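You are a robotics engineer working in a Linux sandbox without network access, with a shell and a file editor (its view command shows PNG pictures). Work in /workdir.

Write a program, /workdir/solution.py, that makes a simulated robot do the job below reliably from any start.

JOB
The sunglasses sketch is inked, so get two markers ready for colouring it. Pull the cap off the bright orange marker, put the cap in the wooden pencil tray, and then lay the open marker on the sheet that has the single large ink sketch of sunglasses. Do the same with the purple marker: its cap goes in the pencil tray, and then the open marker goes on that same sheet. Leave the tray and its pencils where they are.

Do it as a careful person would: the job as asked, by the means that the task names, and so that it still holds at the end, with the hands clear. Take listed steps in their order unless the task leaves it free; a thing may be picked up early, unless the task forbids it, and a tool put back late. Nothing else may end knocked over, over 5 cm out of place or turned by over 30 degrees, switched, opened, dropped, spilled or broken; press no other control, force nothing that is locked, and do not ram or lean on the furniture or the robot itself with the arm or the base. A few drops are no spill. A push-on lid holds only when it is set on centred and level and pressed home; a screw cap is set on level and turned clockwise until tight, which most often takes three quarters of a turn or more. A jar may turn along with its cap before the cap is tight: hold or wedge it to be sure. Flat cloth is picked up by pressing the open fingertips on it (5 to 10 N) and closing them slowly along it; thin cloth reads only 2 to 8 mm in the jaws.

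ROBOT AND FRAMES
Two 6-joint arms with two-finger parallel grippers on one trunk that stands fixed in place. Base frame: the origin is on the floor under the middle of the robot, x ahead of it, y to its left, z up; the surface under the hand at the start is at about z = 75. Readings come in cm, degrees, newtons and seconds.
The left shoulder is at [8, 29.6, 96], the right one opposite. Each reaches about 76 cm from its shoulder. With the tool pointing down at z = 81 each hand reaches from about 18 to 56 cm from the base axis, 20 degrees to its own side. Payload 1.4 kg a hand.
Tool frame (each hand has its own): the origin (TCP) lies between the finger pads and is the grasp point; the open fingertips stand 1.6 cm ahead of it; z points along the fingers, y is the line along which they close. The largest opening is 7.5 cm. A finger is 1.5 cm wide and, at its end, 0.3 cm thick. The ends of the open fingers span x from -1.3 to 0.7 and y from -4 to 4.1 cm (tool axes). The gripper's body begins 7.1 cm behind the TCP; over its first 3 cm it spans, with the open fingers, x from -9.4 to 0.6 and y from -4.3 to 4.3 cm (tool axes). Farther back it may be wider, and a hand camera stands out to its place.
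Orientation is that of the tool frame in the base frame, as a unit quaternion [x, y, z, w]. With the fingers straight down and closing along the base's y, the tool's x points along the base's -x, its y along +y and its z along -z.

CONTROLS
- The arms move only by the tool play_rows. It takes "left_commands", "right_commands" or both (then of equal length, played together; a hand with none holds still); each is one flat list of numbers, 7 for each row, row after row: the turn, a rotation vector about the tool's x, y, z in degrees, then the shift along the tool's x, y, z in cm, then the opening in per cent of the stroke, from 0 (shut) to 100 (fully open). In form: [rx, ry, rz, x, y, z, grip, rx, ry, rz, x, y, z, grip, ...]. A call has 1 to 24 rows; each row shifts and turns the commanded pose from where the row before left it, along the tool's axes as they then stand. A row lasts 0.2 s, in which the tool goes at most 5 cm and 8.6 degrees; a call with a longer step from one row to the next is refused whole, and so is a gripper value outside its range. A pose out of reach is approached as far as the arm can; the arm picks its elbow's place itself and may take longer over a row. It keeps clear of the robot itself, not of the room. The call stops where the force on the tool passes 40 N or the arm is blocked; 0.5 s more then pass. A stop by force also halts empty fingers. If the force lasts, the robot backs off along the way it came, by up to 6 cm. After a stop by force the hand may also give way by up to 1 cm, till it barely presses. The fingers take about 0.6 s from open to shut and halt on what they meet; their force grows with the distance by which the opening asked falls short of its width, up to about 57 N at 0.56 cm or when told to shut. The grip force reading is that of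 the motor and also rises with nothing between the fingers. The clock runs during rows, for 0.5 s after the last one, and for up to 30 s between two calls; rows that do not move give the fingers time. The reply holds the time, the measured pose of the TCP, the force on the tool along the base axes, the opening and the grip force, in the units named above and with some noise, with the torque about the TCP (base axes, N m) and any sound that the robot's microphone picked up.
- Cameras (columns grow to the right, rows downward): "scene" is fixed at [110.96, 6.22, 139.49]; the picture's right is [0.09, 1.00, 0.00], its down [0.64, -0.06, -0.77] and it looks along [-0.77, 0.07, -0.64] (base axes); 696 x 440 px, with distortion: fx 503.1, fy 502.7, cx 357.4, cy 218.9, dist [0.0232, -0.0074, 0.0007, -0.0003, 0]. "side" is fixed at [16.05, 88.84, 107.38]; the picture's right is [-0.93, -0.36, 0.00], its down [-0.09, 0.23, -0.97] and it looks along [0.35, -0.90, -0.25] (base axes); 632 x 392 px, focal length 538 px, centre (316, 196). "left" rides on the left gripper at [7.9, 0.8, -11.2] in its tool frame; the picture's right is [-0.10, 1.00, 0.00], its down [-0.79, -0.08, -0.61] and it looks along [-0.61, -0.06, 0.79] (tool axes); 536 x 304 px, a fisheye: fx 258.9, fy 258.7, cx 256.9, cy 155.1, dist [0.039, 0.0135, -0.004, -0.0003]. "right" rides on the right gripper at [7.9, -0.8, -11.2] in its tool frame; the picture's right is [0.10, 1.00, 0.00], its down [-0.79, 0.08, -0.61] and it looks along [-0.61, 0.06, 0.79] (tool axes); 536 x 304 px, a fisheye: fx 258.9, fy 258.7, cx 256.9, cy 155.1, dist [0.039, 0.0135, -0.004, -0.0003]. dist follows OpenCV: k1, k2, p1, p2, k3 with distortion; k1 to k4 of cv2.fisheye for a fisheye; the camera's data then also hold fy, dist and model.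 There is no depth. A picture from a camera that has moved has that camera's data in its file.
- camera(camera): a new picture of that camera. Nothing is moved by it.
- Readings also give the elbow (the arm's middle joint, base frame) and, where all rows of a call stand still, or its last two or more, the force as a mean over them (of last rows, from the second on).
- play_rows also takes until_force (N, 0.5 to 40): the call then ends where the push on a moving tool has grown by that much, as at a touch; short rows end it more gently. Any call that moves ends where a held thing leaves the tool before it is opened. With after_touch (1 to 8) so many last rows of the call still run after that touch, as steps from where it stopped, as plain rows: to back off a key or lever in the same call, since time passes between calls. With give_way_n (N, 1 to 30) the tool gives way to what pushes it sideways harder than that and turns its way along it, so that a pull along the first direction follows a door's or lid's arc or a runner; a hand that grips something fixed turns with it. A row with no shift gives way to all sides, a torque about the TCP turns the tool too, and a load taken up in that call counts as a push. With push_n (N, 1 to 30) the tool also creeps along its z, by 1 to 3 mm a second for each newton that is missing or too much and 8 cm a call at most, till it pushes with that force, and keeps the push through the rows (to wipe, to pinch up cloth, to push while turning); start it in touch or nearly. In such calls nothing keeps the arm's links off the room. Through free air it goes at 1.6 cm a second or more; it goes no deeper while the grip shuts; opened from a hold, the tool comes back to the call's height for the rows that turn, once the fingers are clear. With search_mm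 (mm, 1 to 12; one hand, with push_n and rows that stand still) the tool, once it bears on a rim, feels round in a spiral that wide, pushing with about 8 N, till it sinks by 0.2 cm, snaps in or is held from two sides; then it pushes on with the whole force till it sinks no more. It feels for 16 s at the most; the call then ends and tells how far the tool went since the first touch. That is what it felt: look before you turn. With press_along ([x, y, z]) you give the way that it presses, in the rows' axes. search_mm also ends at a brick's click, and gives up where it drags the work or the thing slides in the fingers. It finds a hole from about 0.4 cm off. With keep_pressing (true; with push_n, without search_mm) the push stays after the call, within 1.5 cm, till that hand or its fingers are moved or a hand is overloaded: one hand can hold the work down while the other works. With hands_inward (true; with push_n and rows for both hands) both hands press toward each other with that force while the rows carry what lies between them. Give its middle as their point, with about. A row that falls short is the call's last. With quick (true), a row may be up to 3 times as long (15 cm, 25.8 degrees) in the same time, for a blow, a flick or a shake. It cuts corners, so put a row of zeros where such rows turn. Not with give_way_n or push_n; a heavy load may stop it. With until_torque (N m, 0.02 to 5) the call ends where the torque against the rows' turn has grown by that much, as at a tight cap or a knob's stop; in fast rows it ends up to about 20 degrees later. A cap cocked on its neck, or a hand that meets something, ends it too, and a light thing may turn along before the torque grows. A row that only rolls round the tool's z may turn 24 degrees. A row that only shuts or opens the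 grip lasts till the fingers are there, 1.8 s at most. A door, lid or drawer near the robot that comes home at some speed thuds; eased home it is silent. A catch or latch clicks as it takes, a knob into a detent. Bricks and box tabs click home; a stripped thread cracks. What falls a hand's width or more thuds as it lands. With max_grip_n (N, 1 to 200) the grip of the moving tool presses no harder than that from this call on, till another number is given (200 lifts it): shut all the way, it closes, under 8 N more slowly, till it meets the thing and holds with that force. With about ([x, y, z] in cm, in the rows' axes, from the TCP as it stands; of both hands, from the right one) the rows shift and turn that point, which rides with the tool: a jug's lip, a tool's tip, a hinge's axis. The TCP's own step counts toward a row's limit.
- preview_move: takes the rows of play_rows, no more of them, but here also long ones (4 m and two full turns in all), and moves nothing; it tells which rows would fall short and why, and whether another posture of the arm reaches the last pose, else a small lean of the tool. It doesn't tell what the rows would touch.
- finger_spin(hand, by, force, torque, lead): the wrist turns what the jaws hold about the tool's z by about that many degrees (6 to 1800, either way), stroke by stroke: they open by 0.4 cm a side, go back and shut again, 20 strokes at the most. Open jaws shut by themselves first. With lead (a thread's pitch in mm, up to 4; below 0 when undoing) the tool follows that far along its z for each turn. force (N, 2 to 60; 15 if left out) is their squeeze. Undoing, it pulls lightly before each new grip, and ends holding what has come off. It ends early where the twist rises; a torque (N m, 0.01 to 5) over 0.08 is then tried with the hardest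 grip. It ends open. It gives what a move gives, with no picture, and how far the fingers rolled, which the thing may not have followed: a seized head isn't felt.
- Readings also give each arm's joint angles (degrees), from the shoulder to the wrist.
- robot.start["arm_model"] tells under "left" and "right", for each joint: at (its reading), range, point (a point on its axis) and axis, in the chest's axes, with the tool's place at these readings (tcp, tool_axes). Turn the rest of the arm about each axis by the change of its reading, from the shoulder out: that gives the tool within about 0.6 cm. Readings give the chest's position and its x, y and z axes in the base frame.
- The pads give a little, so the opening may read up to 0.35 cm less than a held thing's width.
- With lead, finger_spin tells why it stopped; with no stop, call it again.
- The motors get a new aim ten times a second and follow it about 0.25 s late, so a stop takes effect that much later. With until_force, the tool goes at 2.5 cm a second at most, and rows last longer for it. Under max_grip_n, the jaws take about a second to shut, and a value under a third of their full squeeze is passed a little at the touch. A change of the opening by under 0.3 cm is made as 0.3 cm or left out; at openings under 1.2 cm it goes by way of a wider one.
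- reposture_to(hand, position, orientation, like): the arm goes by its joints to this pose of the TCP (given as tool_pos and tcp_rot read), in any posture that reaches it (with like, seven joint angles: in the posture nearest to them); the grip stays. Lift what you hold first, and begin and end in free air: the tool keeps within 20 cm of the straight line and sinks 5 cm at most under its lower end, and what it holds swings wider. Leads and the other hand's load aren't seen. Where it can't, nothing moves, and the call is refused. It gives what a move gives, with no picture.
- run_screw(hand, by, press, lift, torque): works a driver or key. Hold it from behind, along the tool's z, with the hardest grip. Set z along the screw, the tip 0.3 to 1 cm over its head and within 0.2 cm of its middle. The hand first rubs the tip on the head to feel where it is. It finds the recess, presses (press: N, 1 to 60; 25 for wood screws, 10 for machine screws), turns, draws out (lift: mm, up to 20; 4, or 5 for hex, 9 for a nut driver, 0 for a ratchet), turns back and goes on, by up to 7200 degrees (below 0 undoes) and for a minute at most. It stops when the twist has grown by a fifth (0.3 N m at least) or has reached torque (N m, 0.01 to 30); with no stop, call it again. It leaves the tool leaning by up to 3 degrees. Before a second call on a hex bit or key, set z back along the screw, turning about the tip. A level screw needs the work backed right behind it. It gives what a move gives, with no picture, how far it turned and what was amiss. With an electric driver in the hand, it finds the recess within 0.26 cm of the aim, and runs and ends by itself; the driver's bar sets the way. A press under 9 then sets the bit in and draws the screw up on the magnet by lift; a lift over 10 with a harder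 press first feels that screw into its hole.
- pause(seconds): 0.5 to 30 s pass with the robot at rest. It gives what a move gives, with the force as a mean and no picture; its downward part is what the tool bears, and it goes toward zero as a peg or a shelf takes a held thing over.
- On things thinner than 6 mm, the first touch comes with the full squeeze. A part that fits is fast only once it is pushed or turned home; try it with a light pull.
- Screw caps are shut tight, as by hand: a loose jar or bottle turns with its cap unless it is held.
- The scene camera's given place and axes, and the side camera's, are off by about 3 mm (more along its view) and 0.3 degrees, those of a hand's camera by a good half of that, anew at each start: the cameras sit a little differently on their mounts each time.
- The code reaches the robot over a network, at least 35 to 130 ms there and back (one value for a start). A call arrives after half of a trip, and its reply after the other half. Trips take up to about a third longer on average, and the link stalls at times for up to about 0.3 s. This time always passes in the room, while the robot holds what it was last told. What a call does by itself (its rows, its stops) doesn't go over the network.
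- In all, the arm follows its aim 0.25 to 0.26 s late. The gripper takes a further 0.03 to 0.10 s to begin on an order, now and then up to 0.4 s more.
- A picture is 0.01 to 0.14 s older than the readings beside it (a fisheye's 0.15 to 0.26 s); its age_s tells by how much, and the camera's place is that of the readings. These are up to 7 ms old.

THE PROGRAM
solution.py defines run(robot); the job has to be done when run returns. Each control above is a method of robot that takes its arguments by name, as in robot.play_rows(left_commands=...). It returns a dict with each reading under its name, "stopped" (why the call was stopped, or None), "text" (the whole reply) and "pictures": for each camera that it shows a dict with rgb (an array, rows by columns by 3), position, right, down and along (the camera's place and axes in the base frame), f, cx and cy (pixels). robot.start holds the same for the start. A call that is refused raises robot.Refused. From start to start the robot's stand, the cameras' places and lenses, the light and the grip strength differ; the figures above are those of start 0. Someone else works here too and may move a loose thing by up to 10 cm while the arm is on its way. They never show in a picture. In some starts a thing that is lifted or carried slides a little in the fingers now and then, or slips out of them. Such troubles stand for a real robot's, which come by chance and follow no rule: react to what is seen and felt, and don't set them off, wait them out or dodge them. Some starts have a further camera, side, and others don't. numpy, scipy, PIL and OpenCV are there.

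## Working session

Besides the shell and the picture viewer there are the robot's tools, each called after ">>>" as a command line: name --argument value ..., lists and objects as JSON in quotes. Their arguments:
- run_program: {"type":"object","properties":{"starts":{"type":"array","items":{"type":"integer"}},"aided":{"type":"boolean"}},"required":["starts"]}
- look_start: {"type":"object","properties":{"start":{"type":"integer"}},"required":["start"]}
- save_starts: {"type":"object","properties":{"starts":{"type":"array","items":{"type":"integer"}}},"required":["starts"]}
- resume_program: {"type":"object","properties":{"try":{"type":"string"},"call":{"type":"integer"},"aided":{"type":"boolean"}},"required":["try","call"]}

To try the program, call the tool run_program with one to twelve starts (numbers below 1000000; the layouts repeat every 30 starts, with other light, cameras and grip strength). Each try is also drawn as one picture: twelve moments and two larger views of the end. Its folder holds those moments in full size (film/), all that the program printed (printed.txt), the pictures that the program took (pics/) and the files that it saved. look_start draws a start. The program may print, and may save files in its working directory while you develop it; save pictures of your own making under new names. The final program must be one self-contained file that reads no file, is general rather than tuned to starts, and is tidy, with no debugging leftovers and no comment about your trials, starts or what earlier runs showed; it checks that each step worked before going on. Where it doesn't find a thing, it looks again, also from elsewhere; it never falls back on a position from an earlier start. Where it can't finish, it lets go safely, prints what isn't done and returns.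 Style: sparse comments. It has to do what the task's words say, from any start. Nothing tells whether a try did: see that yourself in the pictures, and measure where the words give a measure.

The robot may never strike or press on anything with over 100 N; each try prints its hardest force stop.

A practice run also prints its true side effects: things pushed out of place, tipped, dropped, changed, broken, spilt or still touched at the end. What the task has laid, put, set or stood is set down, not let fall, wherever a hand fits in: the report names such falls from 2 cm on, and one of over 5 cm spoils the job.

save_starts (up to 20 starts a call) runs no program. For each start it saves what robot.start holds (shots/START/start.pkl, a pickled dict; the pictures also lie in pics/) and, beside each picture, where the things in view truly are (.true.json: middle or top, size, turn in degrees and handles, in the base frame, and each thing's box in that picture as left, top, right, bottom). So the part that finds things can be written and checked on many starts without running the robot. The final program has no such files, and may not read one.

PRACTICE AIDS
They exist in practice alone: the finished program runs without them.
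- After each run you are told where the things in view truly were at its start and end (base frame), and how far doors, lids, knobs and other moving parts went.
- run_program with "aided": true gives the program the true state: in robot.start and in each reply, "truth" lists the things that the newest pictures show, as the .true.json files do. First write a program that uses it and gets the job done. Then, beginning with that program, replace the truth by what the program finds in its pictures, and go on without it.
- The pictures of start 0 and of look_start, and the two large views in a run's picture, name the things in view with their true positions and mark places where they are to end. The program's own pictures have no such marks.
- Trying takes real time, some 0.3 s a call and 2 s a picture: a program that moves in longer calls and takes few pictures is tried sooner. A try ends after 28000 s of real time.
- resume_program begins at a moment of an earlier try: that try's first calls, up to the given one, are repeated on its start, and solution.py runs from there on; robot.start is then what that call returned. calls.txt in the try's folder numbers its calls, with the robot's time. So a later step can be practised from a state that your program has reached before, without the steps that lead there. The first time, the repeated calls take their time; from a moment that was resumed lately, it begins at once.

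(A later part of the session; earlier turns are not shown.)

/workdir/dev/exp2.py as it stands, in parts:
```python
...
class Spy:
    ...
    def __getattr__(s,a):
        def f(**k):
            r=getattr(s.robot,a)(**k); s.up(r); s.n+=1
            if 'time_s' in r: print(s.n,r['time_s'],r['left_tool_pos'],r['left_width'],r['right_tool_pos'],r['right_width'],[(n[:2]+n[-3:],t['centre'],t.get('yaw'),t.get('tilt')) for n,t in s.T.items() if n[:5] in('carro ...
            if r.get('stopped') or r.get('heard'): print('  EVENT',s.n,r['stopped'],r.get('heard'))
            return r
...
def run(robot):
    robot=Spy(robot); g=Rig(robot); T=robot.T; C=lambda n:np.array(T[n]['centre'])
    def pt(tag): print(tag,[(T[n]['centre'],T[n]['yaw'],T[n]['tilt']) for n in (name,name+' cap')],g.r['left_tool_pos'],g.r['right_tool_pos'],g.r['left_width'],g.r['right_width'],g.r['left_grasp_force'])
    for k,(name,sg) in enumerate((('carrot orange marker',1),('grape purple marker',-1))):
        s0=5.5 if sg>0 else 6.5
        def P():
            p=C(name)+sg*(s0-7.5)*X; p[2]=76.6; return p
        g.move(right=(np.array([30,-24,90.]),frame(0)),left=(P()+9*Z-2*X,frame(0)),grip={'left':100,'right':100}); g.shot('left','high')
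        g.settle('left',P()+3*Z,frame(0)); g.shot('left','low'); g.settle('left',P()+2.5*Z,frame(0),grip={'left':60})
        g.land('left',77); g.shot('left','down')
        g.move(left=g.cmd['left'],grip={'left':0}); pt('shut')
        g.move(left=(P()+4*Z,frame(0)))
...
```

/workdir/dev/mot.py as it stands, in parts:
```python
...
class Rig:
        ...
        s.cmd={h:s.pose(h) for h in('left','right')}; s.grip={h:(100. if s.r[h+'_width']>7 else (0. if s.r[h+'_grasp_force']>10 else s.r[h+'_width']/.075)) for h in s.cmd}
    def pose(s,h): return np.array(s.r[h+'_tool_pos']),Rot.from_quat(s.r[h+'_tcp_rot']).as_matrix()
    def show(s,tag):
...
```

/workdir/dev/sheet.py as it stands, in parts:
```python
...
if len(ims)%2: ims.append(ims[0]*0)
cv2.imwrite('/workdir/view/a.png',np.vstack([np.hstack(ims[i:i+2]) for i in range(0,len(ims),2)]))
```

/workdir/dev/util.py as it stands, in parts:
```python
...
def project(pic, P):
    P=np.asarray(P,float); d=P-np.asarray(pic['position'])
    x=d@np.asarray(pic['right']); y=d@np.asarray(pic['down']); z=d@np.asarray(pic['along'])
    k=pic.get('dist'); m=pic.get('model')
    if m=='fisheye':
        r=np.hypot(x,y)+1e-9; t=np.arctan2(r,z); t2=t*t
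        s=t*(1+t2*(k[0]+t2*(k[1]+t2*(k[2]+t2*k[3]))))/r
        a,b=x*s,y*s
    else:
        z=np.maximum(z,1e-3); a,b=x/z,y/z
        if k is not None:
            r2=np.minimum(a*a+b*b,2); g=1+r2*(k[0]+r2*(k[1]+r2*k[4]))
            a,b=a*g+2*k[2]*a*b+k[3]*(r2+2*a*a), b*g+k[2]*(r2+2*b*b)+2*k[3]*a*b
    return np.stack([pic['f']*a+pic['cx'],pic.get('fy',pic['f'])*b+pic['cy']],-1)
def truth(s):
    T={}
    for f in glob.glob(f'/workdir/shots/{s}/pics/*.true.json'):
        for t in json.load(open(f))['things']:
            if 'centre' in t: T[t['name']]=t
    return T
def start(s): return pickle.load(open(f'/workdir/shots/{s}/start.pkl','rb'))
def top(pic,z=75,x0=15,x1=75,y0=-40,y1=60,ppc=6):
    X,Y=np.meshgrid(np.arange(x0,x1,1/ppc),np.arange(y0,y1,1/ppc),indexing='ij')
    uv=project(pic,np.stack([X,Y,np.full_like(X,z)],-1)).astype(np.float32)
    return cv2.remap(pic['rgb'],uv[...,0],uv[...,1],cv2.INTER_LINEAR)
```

```bash
cd /workdir; for s in 1 3 4 5 6 7 8 9; do echo "== $s"; grep -E '^(shut|popped|tray |  EVENT.*[a-z] .*[a-z] )' runs/010_start$s/printed.txt | sed 's/, / /g' | cut -c1-150; done; grep -B12 -A2 -m1 '2\.6[0-9] \[' runs/010_start5/trace.txt | sed "s/, / /g; s/('peray[^)]*)//; s/('gr[^)]*)//g; s/('cacap[^)]*)//" | cut -c1-200
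```

```text
== 1
shut [([46.2 5.6 75.8] -93.0 91) ([52.6 5.2 75.7] -93.0 91)] [44.36 5.92 76.79] [30.0 -23.82 90.06] 1.42 7.49 57.7
popped 14.5 [([31.4 -0.2 79.5] -84.0 102) ([52.7 -2.1 82.0] -115.0 71)] [30.11 0.94 81.28] [52.72 -2.66 81.75] 1.42 1.39 57.9
tray [([37.6 3.4 81.3] -93.0 88) ([46.9 -16.6 77.7] 133.0 85)] [35.59 3.63 82.25] [46.55 -16.89 78.28] 1.42 1.35 57.7
shut [([32.3 -3.1 75.8] -94.0 90) ([25.9 -2.8 75.9] -94.0 90)] [33.45 -2.96 76.92] [30.09 -23.72 89.8] 1.42 7.49 57.7
popped 13.0 [([51.7 0.9 81.3] -104.0 105) ([30.4 0.0 78.8] -74.0 79)] [52.63 2.05 82.74] [29.61 -1.01 79.48] 1.42 1.32 57.5
tray [([46.7 3.7 80.4] -93.0 89) ([41.1 -18.5 77.5] 139.0 95)] [47.77 3.76 81.4] [39.56 -18.99 78.2] 1.42 1.32 58.3
== 3
shut [([46.5 16.4 75.8] -92.0 90) ([52.9 16.2 75.8] -92.0 90)] [44.47 15.95 76.64] [29.95 -23.93 89.9] 1.48 7.51 55.0
popped 17.5 [([29.9 0.8 79.7] -71.0 112) ([56.3 -1.3 82.5] -118.0 70)] [27.87 1.01 81.45] [56.28 -1.52 83.08] 1.44 1.33 54.7
tray [([38.0 4.4 81.1] -91.0 90) ([46.7 -6.7 79.5] 95.0 89)] [35.5 3.43 82.18] [46.73 -6.47 80.83] 1.44 1.33 55.1
shut [([32.3 8.1 75.9] -92.0 90) ([26.0 8.3 75.9] -92.0 90)] [33.28 7.12 76.84] [29.52 -23.26 90.11] 1.52 7.51 54.5
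popped 14.5 [([51.9 1.8 81.1] -109.0 104) ([30.8 0.0 78.3] -57.0 75)] [52.71 2.29 82.95] [29.91 -0.38 78.94] 1.48 1.33 55.2
tray [([45.8 4.5 80.1] -91.0 90) ([40.4 -9.2 76.8] 87.0 89)] [48.0 3.59 81.51] [39.26 -9.16 77.79] 1.48 1.33 55.0
== 4
shut [([46.5 6.3 75.8] -91.0 90) ([52.9 6.2 75.8] -91.0 90)] [44.28 6.18 76.81] [29.9 -23.79 90.19] 1.45 7.51 50.8
popped 17.5 [([30.2 0.5 79.7] -74.0 112) ([55.5 -2.2 81.9] -117.0 73)] [28.25 1.19 81.28] [55.45 -2.51 82.95] 1.45 1.33 51.2
tray [([38.1 4.1 80.9] -90.0 92) ([45.7 -17.2 77.3] 101.0 88)] [35.73 3.7 81.96] [46.0 -17.12 77.85] 1.45 1.33 49.9
shut [([32.4 -2.6 75.8] -90.0 90) ([26.1 -2.7 75.8] -90.0 90)] [33.51 -2.94 76.73] [29.74 -22.82 88.72] 1.45 7.51 51.0
popped 16.0 [([52.6 2.1 82.0] -102.0 106) ([29.3 -0.6 79.6] -63.0 72)] [53.48 2.65 83.16] [28.4 -0.82 80.69] 1.45 1.36 50.7
tray [([46.7 4.2 80.6] -90.0 90) ([39.7 -19.6 77.3] 78.0 88)] [47.84 3.75 81.56] [38.83 -19.35 77.95] 1.42 1.36 50.9
== 5
shut [([46.5 10.5 75.8] -87.0 90) ([52.9 10.8 75.8] -87.0 90)] [44.44 11.02 76.7] [30.0 -23.97 89.94] 1.43 7.51 56.9
popped 16.0 [([30.3 -0.5 79.7] -76.0 108) ([53.6 -2.0 82.5] -112.0 74)] [29.08 0.86 81.02] [53.74 -2.66 82.42] 1.43 1.35 56.6
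tray [([37.4 3.0 81.2] -88.0 89) ([46.5 -11.7 77.1] 68.0 93)] [35.36 3.65 82.04] [46.53 -11.91 78.24] 1.43 1.35 56.7
shut [([32.4 1.2 75.8] -87.0 90) ([26.1 0.9 75.8] -87.0 90)] [33.45 2.16 76.69] [30.18 -23.9 89.84] 1.46 7.51 57.1
popped 13.0 [([52.0 0.9 82.8] -99.0 104) ([30.4 -0.3 79.9] -69.0 74)] [53.05 1.98 83.01] [29.86 -1.41 80.6] 1.43 1.32 56.9
tray [([48.2 2.9 80.5] -88.0 90) ([40.8 -13.8 77.1] 170.0 91)] [48.06 3.78 81.5] [39.54 -14.04 78.19] 1.43 1.32 57.1
== 6
shut [([46.5 16.4 75.8] -91.0 90) ([52.9 16.3 75.8] -91.0 90)] [44.68 15.96 76.62] [30.06 -23.97 89.87] 1.44 7.49 54.2
popped 14.5 [([31.7 0.9 80.4] -72.0 110) ([54.3 -1.1 81.1] -111.0 74)] [29.66 0.86 81.74] [54.28 -1.11 82.09] 1.44 1.33 54.2
tray [([38.1 4.5 81.5] -90.0 91) ([46.8 -7.0 78.4] 86.0 91)] [35.86 3.37 82.49] [47.01 -6.75 78.91] 1.44 1.33 54.1
shut [([32.5 8.1 75.8] -91.0 89) ([26.1 8.2 75.9] -91.0 90)] [33.41 7.1 76.77] [29.98 -24.12 89.75] 1.44 7.49 54.5
popped 14.5 [([53.2 2.2 81.3] -100.0 106) ([30.0 0.2 78.8] -64.0 73)] [53.8 2.31 83.08] [29.29 -0.04 79.7] 1.44 1.36 54.1
tray [([46.5 4.7 80.2] -90.0 92) ([40.4 -9.4 77.7] 85.0 89)] [48.52 3.3 81.55] [39.51 -9.03 78.11] 1.44 1.36 54.3
== 7
shut [([46.4 6.0 75.8] -90.0 90) ([52.8 6.0 75.8] -90.0 90)] [44.3 6.12 76.81] [30.08 -23.82 90.12] 1.44 7.49 54.3
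popped 16.0 [([30.6 0.0 80.1] -76.0 109) ([54.5 -2.2 82.3] -115.0 73)] [29.02 0.95 81.48] [54.35 -2.52 82.95] 1.44 1.32 53.8
tray [([38.0 3.3 81.4] -90.0 91) ([46.4 -17.1 76.9] 83.0 91)] [35.84 3.41 82.38] [46.44 -16.98 78.32] 1.44 1.32 54.5
shut [([32.5 -3.1 75.8] -91.0 90) ([26.1 -3.1 75.8] -91.0 90)] [33.52 -2.93 76.88] [30.16 -23.75 89.8] 1.44 7.46 54.1
popped 11.5 [([50.7 0.9 82.0] -102.0 104) ([32.2 0.2 79.6] -74.0 79)] [51.64 1.5 82.74] [31.43 -0.32 80.31] 1.44 1.32 53.9
tray [([47.1 3.4 80.9] -90.0 91) ([40.2 -19.1 76.7] 105.0 92)] [47.74 3.54 81.91] [39.4 -19.06 78.07] 1.44 1.32 53.8
== 8
shut [([46.5 11.2 75.8] -90.0 90) ([52.9 11.2 75.8] -90.0 90)] [44.54 10.95 76.64] [29.95 -23.94 89.99] 1.44 7.49 51.0
popped 16.0 [([30.1 0.6 80.2] -72.0 112) ([55.1 -1.4 81.6] -115.0 73)] [28.38 1.12 81.47] [55.01 -1.45 82.61] 1.44 1.34 51.0
tray [([37.7 4.1 81.3] -90.0 91) ([46.4 -12.2 77.7] 84.0 91)] [35.53 3.59 82.26] [46.56 -11.86 78.34] 1.44 1.34 51.1
shut [([32.5 2.5 75.8] -89.0 90) ([26.1 2.4 75.8] -89.0 90)] [33.43 2.0 76.7] [30.2 -23.9 89.84] 1.44 7.49 51.0
popped 14.5 [([53.2 1.9 81.8] -101.0 107) ([30.1 -0.4 79.1] -63.0 73)] [53.94 2.27 83.15] [29.41 -0.53 80.08] 1.44 1.37 51.4
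tray [([46.5 4.2 80.5] -90.0 91) ([40.3 -14.5 77.4] 86.0 89)] [47.98 3.57 81.55] [39.43 -14.07 77.99] 1.44 1.37 51.1
== 9
shut [([46.5 16.1 75.8] -92.0 90) ([52.9 15.8 75.8] -92.0 90)] [44.67 15.88 76.63] [30.05 -23.93 89.89] 1.43 7.5 54.4
popped 16.0 [([30.2 0.4 79.8] -76.0 110) ([54.7 -1.7 81.1] -117.0 71)] [28.5 0.96 81.45] [54.63 -1.64 82.41] 1.43 1.34 53.4
tray [([37.8 4.2 81.1] -93.0 91) ([46.2 -7.6 77.7] 97.0 89)] [35.57 3.47 82.15] [46.51 -6.94 78.09] 1.43 1.34 54.2
shut [([32.6 7.9 75.8] -93.0 90) ([26.2 8.3 75.8] -93.0 90)] [33.36 7.12 76.73] [30.14 -23.89 89.88] 1.43 7.5 53.8
popped 13.0 [([52.1 1.6 81.0] -103.0 107) ([30.5 -0.4 77.9] -69.0 76)] [52.63 2.09 82.77] [29.73 -0.18 78.88] 1.43 1.37 54.3
tray [([45.7 4.8 79.8] -93.0 90) ([40.1 -9.7 77.7] 103.0 92)] [47.4 3.83 81.27] [39.44 -9.07 78.07] 1.43 1.37 54.3
49 44.9 [35.36 3.65 82.04] 1.43 [46.53 -11.91 78.24] 1.35 [('caker' [37.4 3.0 81.2] -88.0 89) ('sutch' [43.0 30.0 75.0] None None)    ] None None
51 46.3 [35.36 3.65 82.04] 1.43 [46.65 -11.87 78.21] 2.24 [('caker' [37.4 3.0 81.2] -88.0 89) ('sutch' [43.0 30.0 75.0] None None)    ] None None
52 47.5 [35.36 3.65 82.04] 1.43 [46.33 -12.03 85.3] 2.24 [('caker' [37.4 3.0 81.2] -88.0 89) ('sutch' [43.0 30.0 75.0] None None)    ] None None
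53 49.0 [35.36 3.65 82.04] 1.43 [46.39 -12.01 85.64] 7.51 [('caker' [37.4 3.0 81.2] -88.0 89) ('sutch' [43.0 30.0 75.0] None None)    ] None None
55 51.9 [41.05 32.95 80.57] 1.43 [46.39 -12.01 85.64] 7.51 [('caker' [43.3 33.1 79.8] -87.0 89) ('sutch' [43.0 30.0 75.0] None None)    ] None None
58 53.5 [41.27 33.03 77.69] 1.43 [46.39 -12.01 85.64] 7.51 [('caker' [43.5 33.1 76.9] -87.0 89) ('sutch' [43.0 30.0 75.0] None None)    ] None None
59 54.2 [41.25 33.02 77.36] 1.43 [46.39 -12.01 85.64] 7.51 [('caker' [43.5 33.1 76.6] -87.0 89) ('sutch' [43.0 30.0 75.0] None None)    ] None None
60 55.0 [41.31 33.03 76.97] 1.43 [46.39 -12.01 85.64] 7.51 [('caker' [43.6 33.1 76.2] -87.0 89) ('sutch' [43.0 30.0 75.0] None None)    ] None None
61 55.8 [41.36 33.01 76.69] 1.43 [46.39 -12.01 85.64] 7.51 [('caker' [43.7 33.1 75.9] -87.0 89) ('sutch' [43.0 30.0 75.0] None None)    ] None None
62 56.6 [41.39 33.04 76.68] 1.43 [46.39 -12.01 85.64] 7.51 [('caker' [43.7 33.2 75.9] -87.0 88) ('sutch' [43.7 30.8 75.0] None None)    ] None None
63 57.3 [41.4 33.06 76.68] 1.43 [46.39 -12.01 85.64] 7.51 [('caker' [43.7 33.2 75.9] -88.0 88) ('sutch' [43.9 33.1 75.0] None None)    ] None None
64 58.1 [41.31 33.12 76.7] 1.43 [46.39 -12.01 85.64] 7.51 [('caker' [43.6 33.2 75.9] -88.0 89) ('sutch' [42.8 34.6 75.0] None None)    ] None None
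65 58.9 [41.29 33.1 76.7] 2.62 [46.39 -12.01 85.64] 7.51 [('caker' [43.5 32.9 75.8] -86.0 90) ('sutch' [42.7 34.1 75.0] None None)    ] None None
66 60.3 [40.82 33.0 85.85] 2.62 [46.39 -12.01 85.64] 7.51 [('caker' [43.5 32.9 75.8] -86.0 90) ('sutch' [42.6 34.1 75.0] None None)    ] None None
67 61.9 [40.82 33.02 85.99] 7.51 [46.39 -12.01 85.64] 7.51 [('caker' [43.5 32.9 75.8] -86.0 90) ('sutch' [42.6 34.1 75.0] None None)    ] None None
```

```bash
cd /workdir; cat > dev/t3.py <<'EOF'
import sys,os; sys.path.insert(0,'dev')
from util import *; from mot import *
def ld(s,n): return pickle.load(open(glob.glob(f'runs/010_start{s}/s{n:02d}_*.pkl')[0],'rb'))
print([f.split('/')[-1][:-4] for f in sorted(glob.glob('runs/010_start7/*.pkl'))])
rows=[]
for s,n,name in ((7,2,'carrot orange marker'),(7,15,'grape purple marker'),(7,13,'carrot orange marker'),(7,26,'grape purple marker')):
    d=ld(s,n); c=[t for t in d['truth'] if t['name']==name][0]['centre']
    im=top(d['left'],z=75.75,x0=c[0]-12,x1=c[0]+12,y0=c[1]-2,y1=c[1]+2,ppc=55)[:1320,:220,::-1].transpose(1,0,2).copy()
    for i in range(25): cv2.line(im,(i*55,0),(i*55,12),(0,255,0)); cv2.putText(im,str(i-12),(i*55+2,22),0,.4,(0,255,0))
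    rows.append(im)
def hull(pic,r,h):
    im=pic['rgb'][:,:,::-1].copy(); R=Rot.from_quat(r[h+'_tcp_rot']).as_matrix(); p=np.array(r[h+'_tool_pos']); w=r[h+'_width']/2
    parts=[[(x,sg*(w+y),z) for xs,ys,z in (((-1.3,.7),(0,.4),1.6),((-9.4,.7),(0,3),-5.5)) for x in xs for y in ys] for sg in(-1,1)]
    parts.append([(x,y,z) for x in(-9.4,.7) for y in(-5.5,5.5) for z in(-5.8,-10)])
    for P in parts:
        uv=project(pic,np.array(P)@R.T+p); cv2.polylines(im,[cv2.convexHull(uv.astype(np.int32))],1,(0,255,0))
    return cv2.resize(im,(660,374))
a=ld(7,2);b=ld(7,8);c=ld(7,7);e=ld(7,6)
rows.append(np.hstack([hull(a['left'],a['r'],'left'),hull(b['right'],b['r'],'right')]))
cv2.imwrite('view/a.png',np.vstack(rows))
EOF
python3 dev/t3.py
```

```text
['s01_high', 's02_low', 's03_down', 's04_present', 's05_r4', 's06_r0', 's07_open', 's08_tray', 's09_tray2', 's10_tray3', 's11_trayafter', 's12_sheet', 's13_sheetafter', 's14_high', 's15_low', 's16_down', 's17_present', 's18_r4', 's19_r0', 's20_open', 's21_tray', 's22_tray2', 's23_tray3', 's24_trayafter', 's25_sheet', 's26_sheetafter']
```

View /workdir/view/a.png

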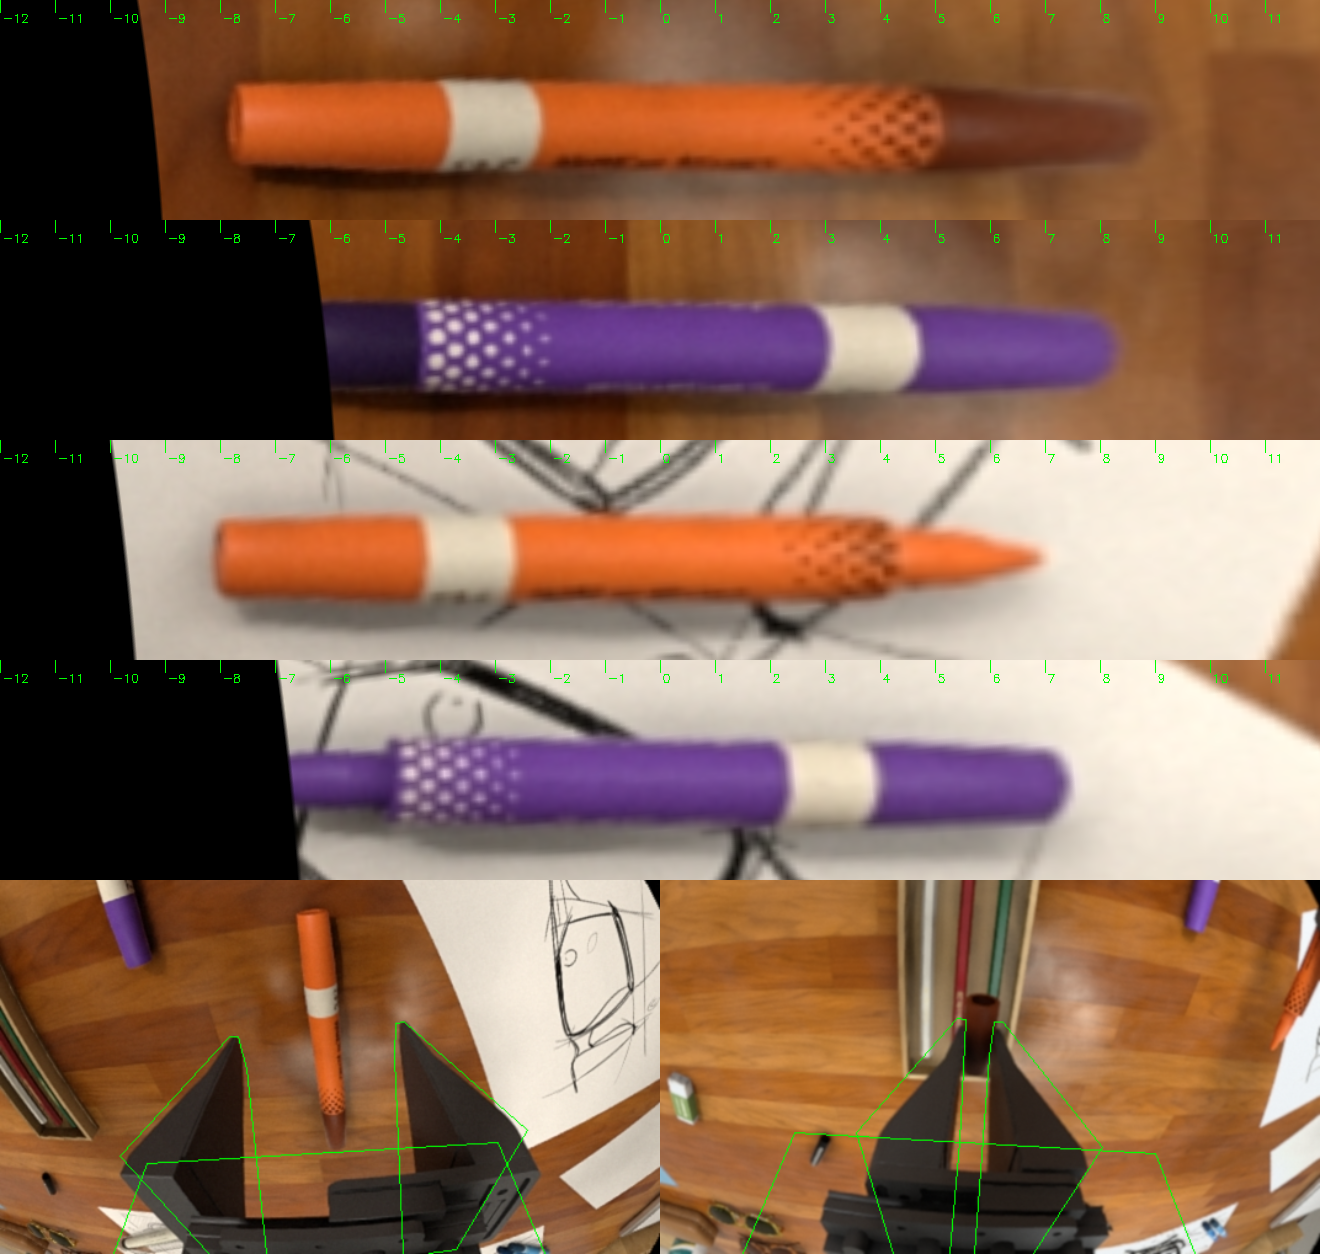

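```bash
cd /workdir; cat > dev/p_vision.py <<'EOF'
"""Uncap the orange and the purple marker: caps into the pencil tray, markers onto the sketch.

The left hand holds the barrel and the right hand pulls the cap. Lengths are in cm, angles in degrees.
"""
from dataclasses import dataclass

import cv2
import numpy as np
from scipy.spatial.transform import Rotation

UP = np.array([0.0, 0.0, 1.0])
DESK_Z = 75.0
DESK_MIDDLE, DESK_HALF = np.array([43.0, 8.0, DESK_Z]), (26.0, 58.0)

# A marker along its axis, from the middle of the open marker toward the nib.
TAIL, BAND, SHOULDER, CAP_END = -7.5, (-3.9, -2.4), 4.45, 8.35
CAP_MIDDLE = (SHOULDER + CAP_END) / 2
RADIUS = 0.76
PROFILE = ((TAIL, BAND[0], SHOULDER, CAP_END), (0.67, RADIUS, RADIUS, 0.62))
TRAY_HALF, TRAY_RIM, PENCIL_TOP, PENCIL_PITCH = (10.0, 3.75), 1.6, 1.1, 2.1
SHEET_HALF = (13.7, 10.6)
FINGERTIP = 1.6


def unit(v):
    return v / (np.linalg.norm(v, axis=-1, keepdims=True) + 1e-9)


def grid(*axes):
    return np.stack(np.meshgrid(*axes, indexing="ij"), -1).reshape(-1, len(axes))


def ramp(value, low, high):
    return np.clip((value - low) / (high - low), 0, 1)


def share(value, unseen=0.35):
    """Mean evidence over the last axis; hidden samples count as doubtful."""
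    return np.where(np.isnan(value), unseen, value).mean(-1)


@dataclass
class Thing:
    centre: np.ndarray
    axis: np.ndarray
    score: float = 1.0

    @property
    def heading(self):
        return np.degrees(np.arctan2(self.axis[1], self.axis[0]))

    def point(self, along, across=0.0):
        return self.centre + along * self.axis + across * np.cross(UP, self.axis)

    def local(self, point):
        return (point - self.centre) @ np.array([self.axis, np.cross(UP, self.axis)]).T


class View:
    """A picture scaled so that the desk's wood has a red value of 1; what is hidden reads NaN."""

    def __init__(self, picture):
        self.camera = picture
        self.eye = np.asarray(picture["position"], float)
        self.axes = np.array([picture[k] for k in ("right", "down", "along")], float)
        rgb = np.asarray(picture["rgb"], np.float32) + 4
        r, g, b = np.moveaxis(rgb, -1, 0)
        wood = (r > 1.35 * g) & (g > 1.35 * b) & (r > 60)
        self.rgb = rgb / np.float32(np.median(r[wood] if wood.any() else r))

    def project(self, points):
        x, y, z = np.moveaxis((points - self.eye) @ self.axes.T, -1, 0)
        cam = self.camera
        k = cam.get("dist", np.zeros(5))
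        if cam.get("model") == "fisheye":
            r = np.hypot(x, y) + 1e-9
            t = np.arctan2(r, z)
            gain = t * np.polyval([k[3], k[2], k[1], k[0], 1], np.minimum(t * t, 3)) / r
            u, v = x * gain, y * gain
        else:
            x, y = x / np.maximum(z, 1e-3), y / np.maximum(z, 1e-3)
            r2 = np.minimum(x * x + y * y, 2)
            gain = np.polyval([k[4], k[1], k[0], 1], r2) + 2 * (k[2] * y + k[3] * x)
            u, v = x * gain + k[3] * r2, y * gain + k[2] * r2
        return np.stack([cam["f"] * u + cam["cx"], cam.get("fy", cam["f"]) * v + cam["cy"]], -1)

    def sample(self, pixels):
        return cv2.remap(self.rgb, np.clip(pixels, -9, 9999).astype(np.float32), None,
                         cv2.INTER_LINEAR, borderValue=(np.nan,) * 3)

    def hide_gripper(self, position, axes, opening):
        levels = (((-1.3, 0.7), 0.4, FINGERTIP), ((-9.4, 0.7), 3.0, -6.1))
        parts = [[(x, side * (opening / 2 + y), z) for xs, thick, z in levels for x in xs for y in (0, thick)]
                 for side in (-1, 1)]
        parts.append(grid((-9.4, 0.7), (-5.2, 5.2), (-7.0, -10.0)))
        for corners in parts:
            outline = self.project(position + np.array(corners) @ axes.T).astype(np.int32)
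            cv2.fillConvexPoly(self.rgb, cv2.convexHull(outline), (np.nan,) * 3)


class Plan:
    """A view redrawn to scale on a plane, where flat models are matched by place and heading."""

    SCALE = 5

    def __init__(self, view, origin, half, axes=((1, 0, 0), (0, 1, 0))):
        self.origin, self.half, self.axes = origin, np.array(half, float), np.array(axes, float)
        size = (2 * self.half * self.SCALE).astype(int)
        fine = grid(*[(np.arange(2 * n) + 0.5) / (2 * self.SCALE) for n in size]) - self.half
        rgb = view.sample(view.project(origin + fine @ self.axes).reshape(*(2 * size), 2))
        self.r, self.g, self.b = cv2.split(cv2.resize(rgb, None, fx=0.5, fy=0.5, interpolation=cv2.INTER_AREA))

    def blur(self, layer, width):
        return cv2.blur(np.nan_to_num(layer), (int(width * self.SCALE) | 1,) * 2)

    def peaks(self, layer, width):
        kernel = np.ones((int(width * self.SCALE) | 1,) * 2, np.uint8)
        return cv2.morphologyEx(np.nan_to_num(layer), cv2.MORPH_TOPHAT, kernel)

    def seeds(self, layer, stride, count):
        cells = layer[::stride, ::stride]
        best = np.unravel_index(np.argsort(-cells, axis=None)[:count], cells.shape)
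        return (np.stack(best, -1) * stride + 0.5) / self.SCALE - self.half

    def match(self, model, seeds, headings, step):
        poses = np.c_[np.repeat(seeds, len(headings), 0), np.tile(np.radians(headings), len(seeds))]

        def at(layer, along, across=0.0):
            a, b = (np.ravel(v) for v in np.broadcast_arrays(along, across))
            cos, sin = np.cos(poses[:, 2:]), np.sin(poses[:, 2:])
            i = (poses[:, :1] + a * cos - b * sin + self.half[0]) * self.SCALE
            j = (poses[:, 1:2] + a * sin + b * cos + self.half[1]) * self.SCALE
            return cv2.remap(layer, np.float32(j - 0.5), np.float32(i - 0.5), cv2.INTER_LINEAR, borderValue=np.nan)

        nudges = grid(*[(-1, 0, 1)] * 3) * (step, step, np.radians(2.5))
        for shrink in (1, 1, 0.5, 0.5, 0.25):
            poses = (poses[np.argsort(-model(at))[:12], None] + nudges * shrink).reshape(-1, 3)
        scores = model(at)
        x, y, turn = poses[np.argmax(scores)]
        return Thing(self.origin + (x, y) @ self.axes, (np.cos(turn), np.sin(turn)) @ self.axes, scores.max())

    def tint(self, colour):
        return (self.r - self.g) / 0.3 if colour == "orange" else np.maximum(self.b - self.g, 0) / 0.3

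    def marker(self, colour, headings=range(0, 360, 6)):
        tint, pale = self.tint(colour), np.log(np.minimum(self.g, self.b))
        barrel = np.array([-6.7, -5.8, -4.8, -1.4, -0.5, 0.4, 1.3, 2.2])
        band = np.mean(BAND)

        def model(at):
            inside = (at(tint, barrel, -0.35) + at(tint, barrel, 0.35)) / 2
            beside = np.fmax(at(tint, barrel, -1.4), at(tint, barrel, 1.4))
            ring = at(pale, band + np.array([-0.4, 0.4])) - np.fmax(at(pale, band - 1.5), at(pale, band + 1.5))
            ends = at(tint, [TAIL + 0.8, SHOULDER - 1.8]) - at(tint, [TAIL - 1.0, SHOULDER + 2.9])
            return share(np.tanh(1.5 * (inside - beside))).clip(0) * (
                0.3 + 0.5 * share(np.tanh(2 * ring)) + 0.2 * share(np.tanh(2 * ends)))

        return self.match(model, self.seeds(self.blur(self.peaks(tint, 3), 1), 2, 220), headings, 0.3)

    def cap(self, colour):
        if colour == "orange":
            hue = ramp(self.r / self.g, 1.25, 1.7) * ramp(self.b / self.g, 1.25, 1.0)
            depth = np.log(self.r / self.g ** 2) / 0.4
        else:
            hue = ramp(self.b / self.g, 1.05, 1.3) * ramp(self.r / self.b, 1.6, 1.25)
            depth = np.log(self.b / self.g ** 2) / 1.0
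        hue = hue * ramp(np.maximum(self.r, self.b), 1.15, 0.85)
        along = np.array([-1.3, -0.45, 0.45, 1.3])

        def model(at):
            inside = (at(depth, along, -0.3) + at(depth, along, 0.3)) / 2
            sides = [share(np.tanh(inside - at(depth, along, side))) for side in (-1.4, 1.4)]
            ends = np.tanh(inside[:, [0, 0, 3, 3]] - at(depth, [-2.8, -2.8, 2.8, 2.8], [-0.3, 0.3] * 2))
            outline = np.sort([*sides, share(ends[:, :2]), share(ends[:, 2:])], axis=0).clip(0)
            return share(at(hue, along[:, None], [-0.3, 0.3])) * ([0.4, 0.3, 0.15, 0.15] @ outline)

        seeds = self.seeds(self.blur(hue * self.peaks(depth, 3), 1.2), 2, 300)
        return self.match(model, seeds, range(0, 180, 10), 0.2)

    def tray(self):
        red, light = np.log(self.r / self.g), np.log(self.g)
        dull = ramp(red, 0.5, 0.33) * ramp(self.g / self.b, 1.08, 1.25) * ramp(self.r, 1.35, 1.05)
        along, across = np.linspace(-7, 7, 8), np.linspace(-2.4, 2.4, 4)
        length, width = np.array(TRAY_HALF) - 0.22

        def ridge(at, layer, a, b, da, db):
            return at(layer, a, b) - (at(layer, a - da, b - db) + at(layer, a + da, b + db)) / 2

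        def model(at):
            floor = share(at(dull, np.linspace(-9, 9, 7)[:, None], [-3.0, -1.1, 1.1, 3.0]))
            around = 1 - share(np.c_[at(dull, along[:, None], [-5.2, 5.2]), at(dull, [[-11.4], [11.4]], across)])
            rim = np.c_[ridge(at, light, along[:, None], np.array([-width, width]), 0, 0.5),
                        ridge(at, light, np.array([[-length], [length]]), across, 0.5, 0)]
            pencil = np.fmax.reduce([ridge(at, red, along, b, 0, 1.0) for b in (-0.9, -0.45, 0, 0.45, 0.9)])
            return np.sqrt(floor) * around * (0.3 + 0.4 * share(np.tanh(4 * pencil)) + 0.4 * share(np.tanh(4 * rim)))

        stripe = self.peaks(red, 1.6) * self.blur(dull, 5)
        return self.match(model, self.seeds(self.blur(stripe, 3), 3, 300), range(0, 180, 5), 0.35)

    def sheet(self):
        paper = ramp(self.r / self.b, 1.6, 1.35) * ramp(self.g, 0.6, 0.8)
        ink = ramp(self.peaks(-np.log(self.r), 1.2), 0.2, 0.4) * ramp(self.blur(paper, 3), 0.55, 0.7)
        inked = ramp(self.blur(ink * (self.r < 1.5 * self.b), 3), 0.01, 0.06) + 0 * paper
        length, width = SHEET_HALF
        steps = np.linspace(-0.85, 0.85, 7)

        def border(at, layer, margin):
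            return np.c_[at(layer, steps[:, None] * length, [-width - margin, width + margin]),
                         at(layer, [[-length - margin], [length + margin]], steps * width)]

        def model(at):
            edge = sum(share(border(at, paper, -m) - border(at, paper, m)) for m in (0.5, 1.5)) / 2
            filled = share(at(paper, steps[::2, None] * length, steps[::2] * width), 0.7)
            drawn = ramp(share(at(inked, np.linspace(-7, 7, 5)[:, None], [-2.5, 0, 2.5]), 0.1), 0.1, 0.4)
            clean = 1 - share(border(at, inked, -2.0), 0.1)
            return filled * drawn * clean * (0.4 + 0.6 * edge)

        seeds = self.seeds(self.blur(inked, 9) * self.blur(paper, 18), 7, 220)
        return self.match(model, seeds, range(0, 180, 8), 0.7)


def rod_outline(eye, centre, axis, first, last):
    """Points on a marker's outline and colour borders between two stations, with their outward directions."""
    stations = np.arange(first + 0.5, last - 0.4, 0.3)
    rings = np.array([s for s in (TAIL, *BAND, SHOULDER, CAP_END) if first <= s <= last])
    side = unit(np.cross(axis, centre - eye))
    front = np.cross(axis, side)
    points, normals = [], []
    for sign in (-1, 1):
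        points += [centre + s * axis + sign * np.interp(s, *PROFILE) * side for s in stations]
        normals += [sign * side] * len(stations)
    for s in rings:
        outward = axis * np.sign(s)
        face_shows = s in (TAIL, CAP_END) and (eye - centre - s * axis) @ outward > 0
        for turn in np.linspace(-0.6, 0.6, 5):
            spoke = np.cos(turn) * (-front if face_shows else front) + np.sin(turn) * side
            points.append(centre + s * axis + np.interp(s, *PROFILE) * spoke)
            normals.append(outward)
    return np.array(points), np.array(normals)


def fit_rod(view, rod, first, last):
    """Refine a marker's pose in space on its edges; its apparent size gives the distance."""
    pivot = (first + last) / 2
    side = unit(np.cross(rod.axis, rod.centre - view.eye))
    tilts = np.array([side, np.cross(rod.axis, side)])
    doubt = np.array([0.8, 0.8, 0.8, 0.1, 0.05])

    def pose(x):
        axis = unit(rod.axis + x[3:] @ tilts)
        return rod.point(pivot) + x[:3] - pivot * axis, axis

    def pixels(x, shift=0.0):
        points, normals = rod_outline(view.eye, *pose(x), first, last)
        return view.project(points + shift * normals)

    x = np.zeros(5)
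    offsets = np.arange(-10, 10.1, 0.25)
    for window in (6, 4, 3, 2, 1.5):
        edge = pixels(x)
        normal = unit(pixels(x, 0.05) - edge)
        line = edge[:, None] + offsets[:, None] * normal[:, None]
        colours = np.mean([view.sample(line + k * (normal[:, None, ::-1] * (1, -1))) for k in (-2, -1, 0, 1, 2)], 0)
        change = colours[:, 8:] - colours[:, :-8]
        strength = np.linalg.norm(change - 0.6 * change.mean(-1, keepdims=True), axis=-1)
        seen = np.isfinite(strength[:, np.abs(offsets[4:-4]) < 3]).all(1)
        strength = np.nan_to_num(strength)
        best = np.argmax(strength * np.exp(-0.5 * (offsets[4:-4] / (1.5 * window)) ** 2), 1)
        miss, sharp = offsets[4:-4][best], ramp(strength[np.arange(len(best)), best], 0.02, 0.12)
        weight = seen * sharp / (1 + (2 * miss / window) ** 2)
        slope = np.stack([((pixels(x + d) - edge) * normal).sum(1) / 0.01 for d in 0.01 * np.eye(5)], 1)
        x = x + np.linalg.solve(slope.T * weight @ slope + np.diag(doubt ** -2), slope.T * weight @ miss - x / doubt ** 2)
    return Thing(*pose(x), (seen * sharp * (np.abs(miss) < 1.3)).sum() / max(seen.sum(), 30))
EOF
cat > dev/t4.py <<'EOF'
import sys,os,time; sys.path.insert(0,'dev')
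from util import start,truth
from p_vision import *
np.set_printoptions(precision=2,suppress=True,linewidth=170)
S=sorted(int(s) for s in os.listdir('shots')); D={}; cam=sys.argv[1]; tm={}
for s in S:
    d=start(s);T=truth(s); v=View(d['pictures'][cam])
    if cam in('left','right'): v.hide_gripper(np.array(d[cam+'_tool_pos']),Rotation.from_quat(d[cam+'_tcp_rot']).as_matrix(),7.5)
    for k,n,z,f,h,per in (('o','carrot orange marker',.75,lambda p:p.marker('orange'),0,360),('p','grape purple marker',.75,lambda p:p.marker('purple'),180,360),('t','pencil tray',1.5,Plan.tray,0,180),('s','sunglasses sketch',0,Plan.sheet,27,180),('oc','carrot orange marker cap',.75,lambda p:p.cap('orange'),0,180),('pc','grape purple marker cap',.75,lambda p:p.cap('purple'),0,180)):
        t0=time.time(); t=f(Plan(v,DESK_MIDDLE+z*UP,DESK_HALF)); tm[k]=time.time()-t0
        e=(t.centre-T[n]['centre'])[:2]; a=(t.heading-h+per/2)%per-per/2
        D.setdefault(k,[]).append([*e,a,t.score,s])
for k,v in D.items():
    v=np.array(v); ok=(np.hypot(v[:,0],v[:,1])<(2 if cam=='scene' else 7))&(abs(v[:,2])<20)
    print(k,'%.2fs'%tm[k],ok.sum(),'mean',v[ok,:3].mean(0),'sd',v[ok,:3].std(0),'scores',np.sort(v[ok,3])[:4],np.median(v[ok,3]).round(2),'BAD',v[~ok][np.argsort(-v[~ok,3])[:3]].round(2).tolist())
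EOF
for c in scene left right; do python3 dev/t4.py $c; done
```

```text
o 0.11s 59 mean [-0.68 -0.12 -0.44] sd [0.45 0.5  0.62] scores [0.76 0.81 0.82 0.83] 0.94 BAD [[-2.02, 0.3, 0.0, 0.96, 101.0]]
p 0.10s 60 mean [-0.52  0.01  0.25] sd [0.51 0.51 0.68] scores [0.91 0.94 0.94 0.94] 0.97 BAD []
t 0.18s 54 mean [ 0.15 -0.01  0.07] sd [0.74 0.45 0.6 ] scores [0.46 0.48 0.5  0.5 ] 0.68 BAD [[2.3, 1.07, 0.0, 0.62, 115.0], [2.3, 0.47, 0.0, 0.61, 113.0], [5.83, -1.01, -1.88, 0.45, 102.0]]
s 0.12s 60 mean [-0.1  -0.08  0.36] sd [0.48 0.44 0.54] scores [0.6  0.62 0.69 0.69] 0.92 BAD []
oc 0.14s 19 mean [0.14 0.11 2.93] sd [ 0.52  0.71 10.84] scores [0.89 0.89 0.92 0.92] 0.99 BAD [[10.3, -36.2, -29.38, 1.0, 101.0], [11.55, -35.45, -28.12, 1.0, 28.0], [11.4, -36.9, -31.88, 1.0, 21.0]]
pc 0.10s 51 mean [-0.52  0.    2.33] sd [0.58 0.44 4.55] scores [0.82 0.84 0.86 0.86] 0.92 BAD [[12.3, -0.4, 0.0, 0.96, 7.0], [12.9, 0.05, -2.5, 0.96, 108.0], [12.9, 1.5, -4.38, 0.96, 114.0]]
o 0.14s 49 mean [-0.15 -0.14 -0.31] sd [1.04 1.28 2.24] scores [0.72 0.76 0.76 0.77] 0.96 BAD [[-4.85, -22.7, 176.5, 0.71, 30.0], [-0.62, -26.55, 176.88, 0.7, 110.0], [-3.15, -4.67, 179.62, 0.61, 103.0]]
p 0.14s 54 mean [-0.1  -0.23  0.84] sd [1.54 1.73 2.11] scores [0.84 0.86 0.87 0.87] 0.95 BAD [[5.25, 2.0, 141.5, 0.4, 101.0], [-15.4, 24.1, -63.75, 0.3, 14.0], [20.98, 30.13, -48.62, 0.19, 4.0]]
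t 0.21s 49 mean [-0.69  0.61 -0.64] sd [1.91 2.05 3.04] scores [0.33 0.38 0.4  0.4 ] 0.65 BAD [[-0.88, 7.0, 6.25, 0.51, 23.0], [3.31, -8.15, -1.25, 0.47, 103.0], [3.0, -7.39, -5.0, 0.46, 13.0]]
s 0.15s 60 mean [-0.36 -0.35  0.15] sd [1.2  1.39 2.55] scores [0.42 0.47 0.55 0.55] 0.75 BAD []
oc 0.13s 16 mean [-0.11  0.06  4.22] sd [1.35 1.39 5.14] scores [0.89 0.89 0.9  0.91] 0.93 BAD [[-13.1, 1.5, -4.38, 1.0, 14.0], [-8.75, -2.65, 1.88, 1.0, 1.0], [-12.35, 1.4, -8.75, 0.99, 101.0]]
pc 0.13s 30 mean [-0.12  0.04 -2.19] sd [1.72 1.85 2.49] scores [0.7  0.71 0.71 0.84] 0.95 BAD [[9.25, -1.7, -4.38, 0.92, 100.0], [11.85, 0.3, -4.38, 0.91, 119.0], [10.1, 1.4, 0.0, 0.89, 114.0]]
o 0.14s 48 mean [ 0.99  0.31 -0.29] sd [1.33 1.4  2.58] scores [0.61 0.62 0.64 0.65] 0.84 BAD [[-0.65, 5.3, -139.25, 0.61, 35.0], [-4.45, 0.65, -175.25, 0.6, 0.0], [5.1, 7.3, -141.75, 0.6, 106.0]]
p 0.13s 56 mean [ 0.99  0.12 -1.14] sd [0.96 1.1  3.1 ] scores [0.75 0.83 0.91 0.91] 0.97 BAD [[0.23, 0.58, 174.0, 0.78, 26.0], [1.55, 2.7, 170.25, 0.74, 111.0], [0.45, 0.37, 173.38, 0.74, 36.0]]
t 0.21s 57 mean [ 0.56 -0.06 -1.13] sd [0.92 0.89 2.33] scores [0.39 0.4  0.41 0.41] 0.53 BAD [[-25.81, 32.49, -90.0, 0.35, 9.0], [11.14, 53.91, -56.88, 0.32, 30.0], [10.7, 54.3, -41.88, 0.3, 14.0]]
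s 0.14s 54 mean [ 0.92 -0.18 -0.54] sd [1.98 1.96 2.38] scores [0.61 0.63 0.66 0.68] 0.81 BAD [[9.28, 4.1, -4.88, 0.7, 115.0], [7.17, 4.2, -3.62, 0.68, 108.0], [7.88, 4.2, -3.0, 0.65, 18.0]]
oc 0.11s 1 mean [-2.15 -1.65 -8.12] sd [0. 0. 0.] scores [0.96] 0.96 BAD [[0.45, -1.0, 22.5, 0.97, 119.0], [1.0, 0.3, 29.38, 0.96, 15.0], [0.15, -0.3, 29.38, 0.95, 117.0]]
pc 0.12s 44 mean [0.67 0.35 1.22] sd [0.85 1.3  4.64] scores [0.53 0.7  0.79 0.89] 0.94 BAD [[13.1, -1.7, 4.38, 0.9, 19.0], [13.7, 0.8, 0.0, 0.8, 116.0], [12.3, 0.1, 4.38, 0.75, 103.0]]
```

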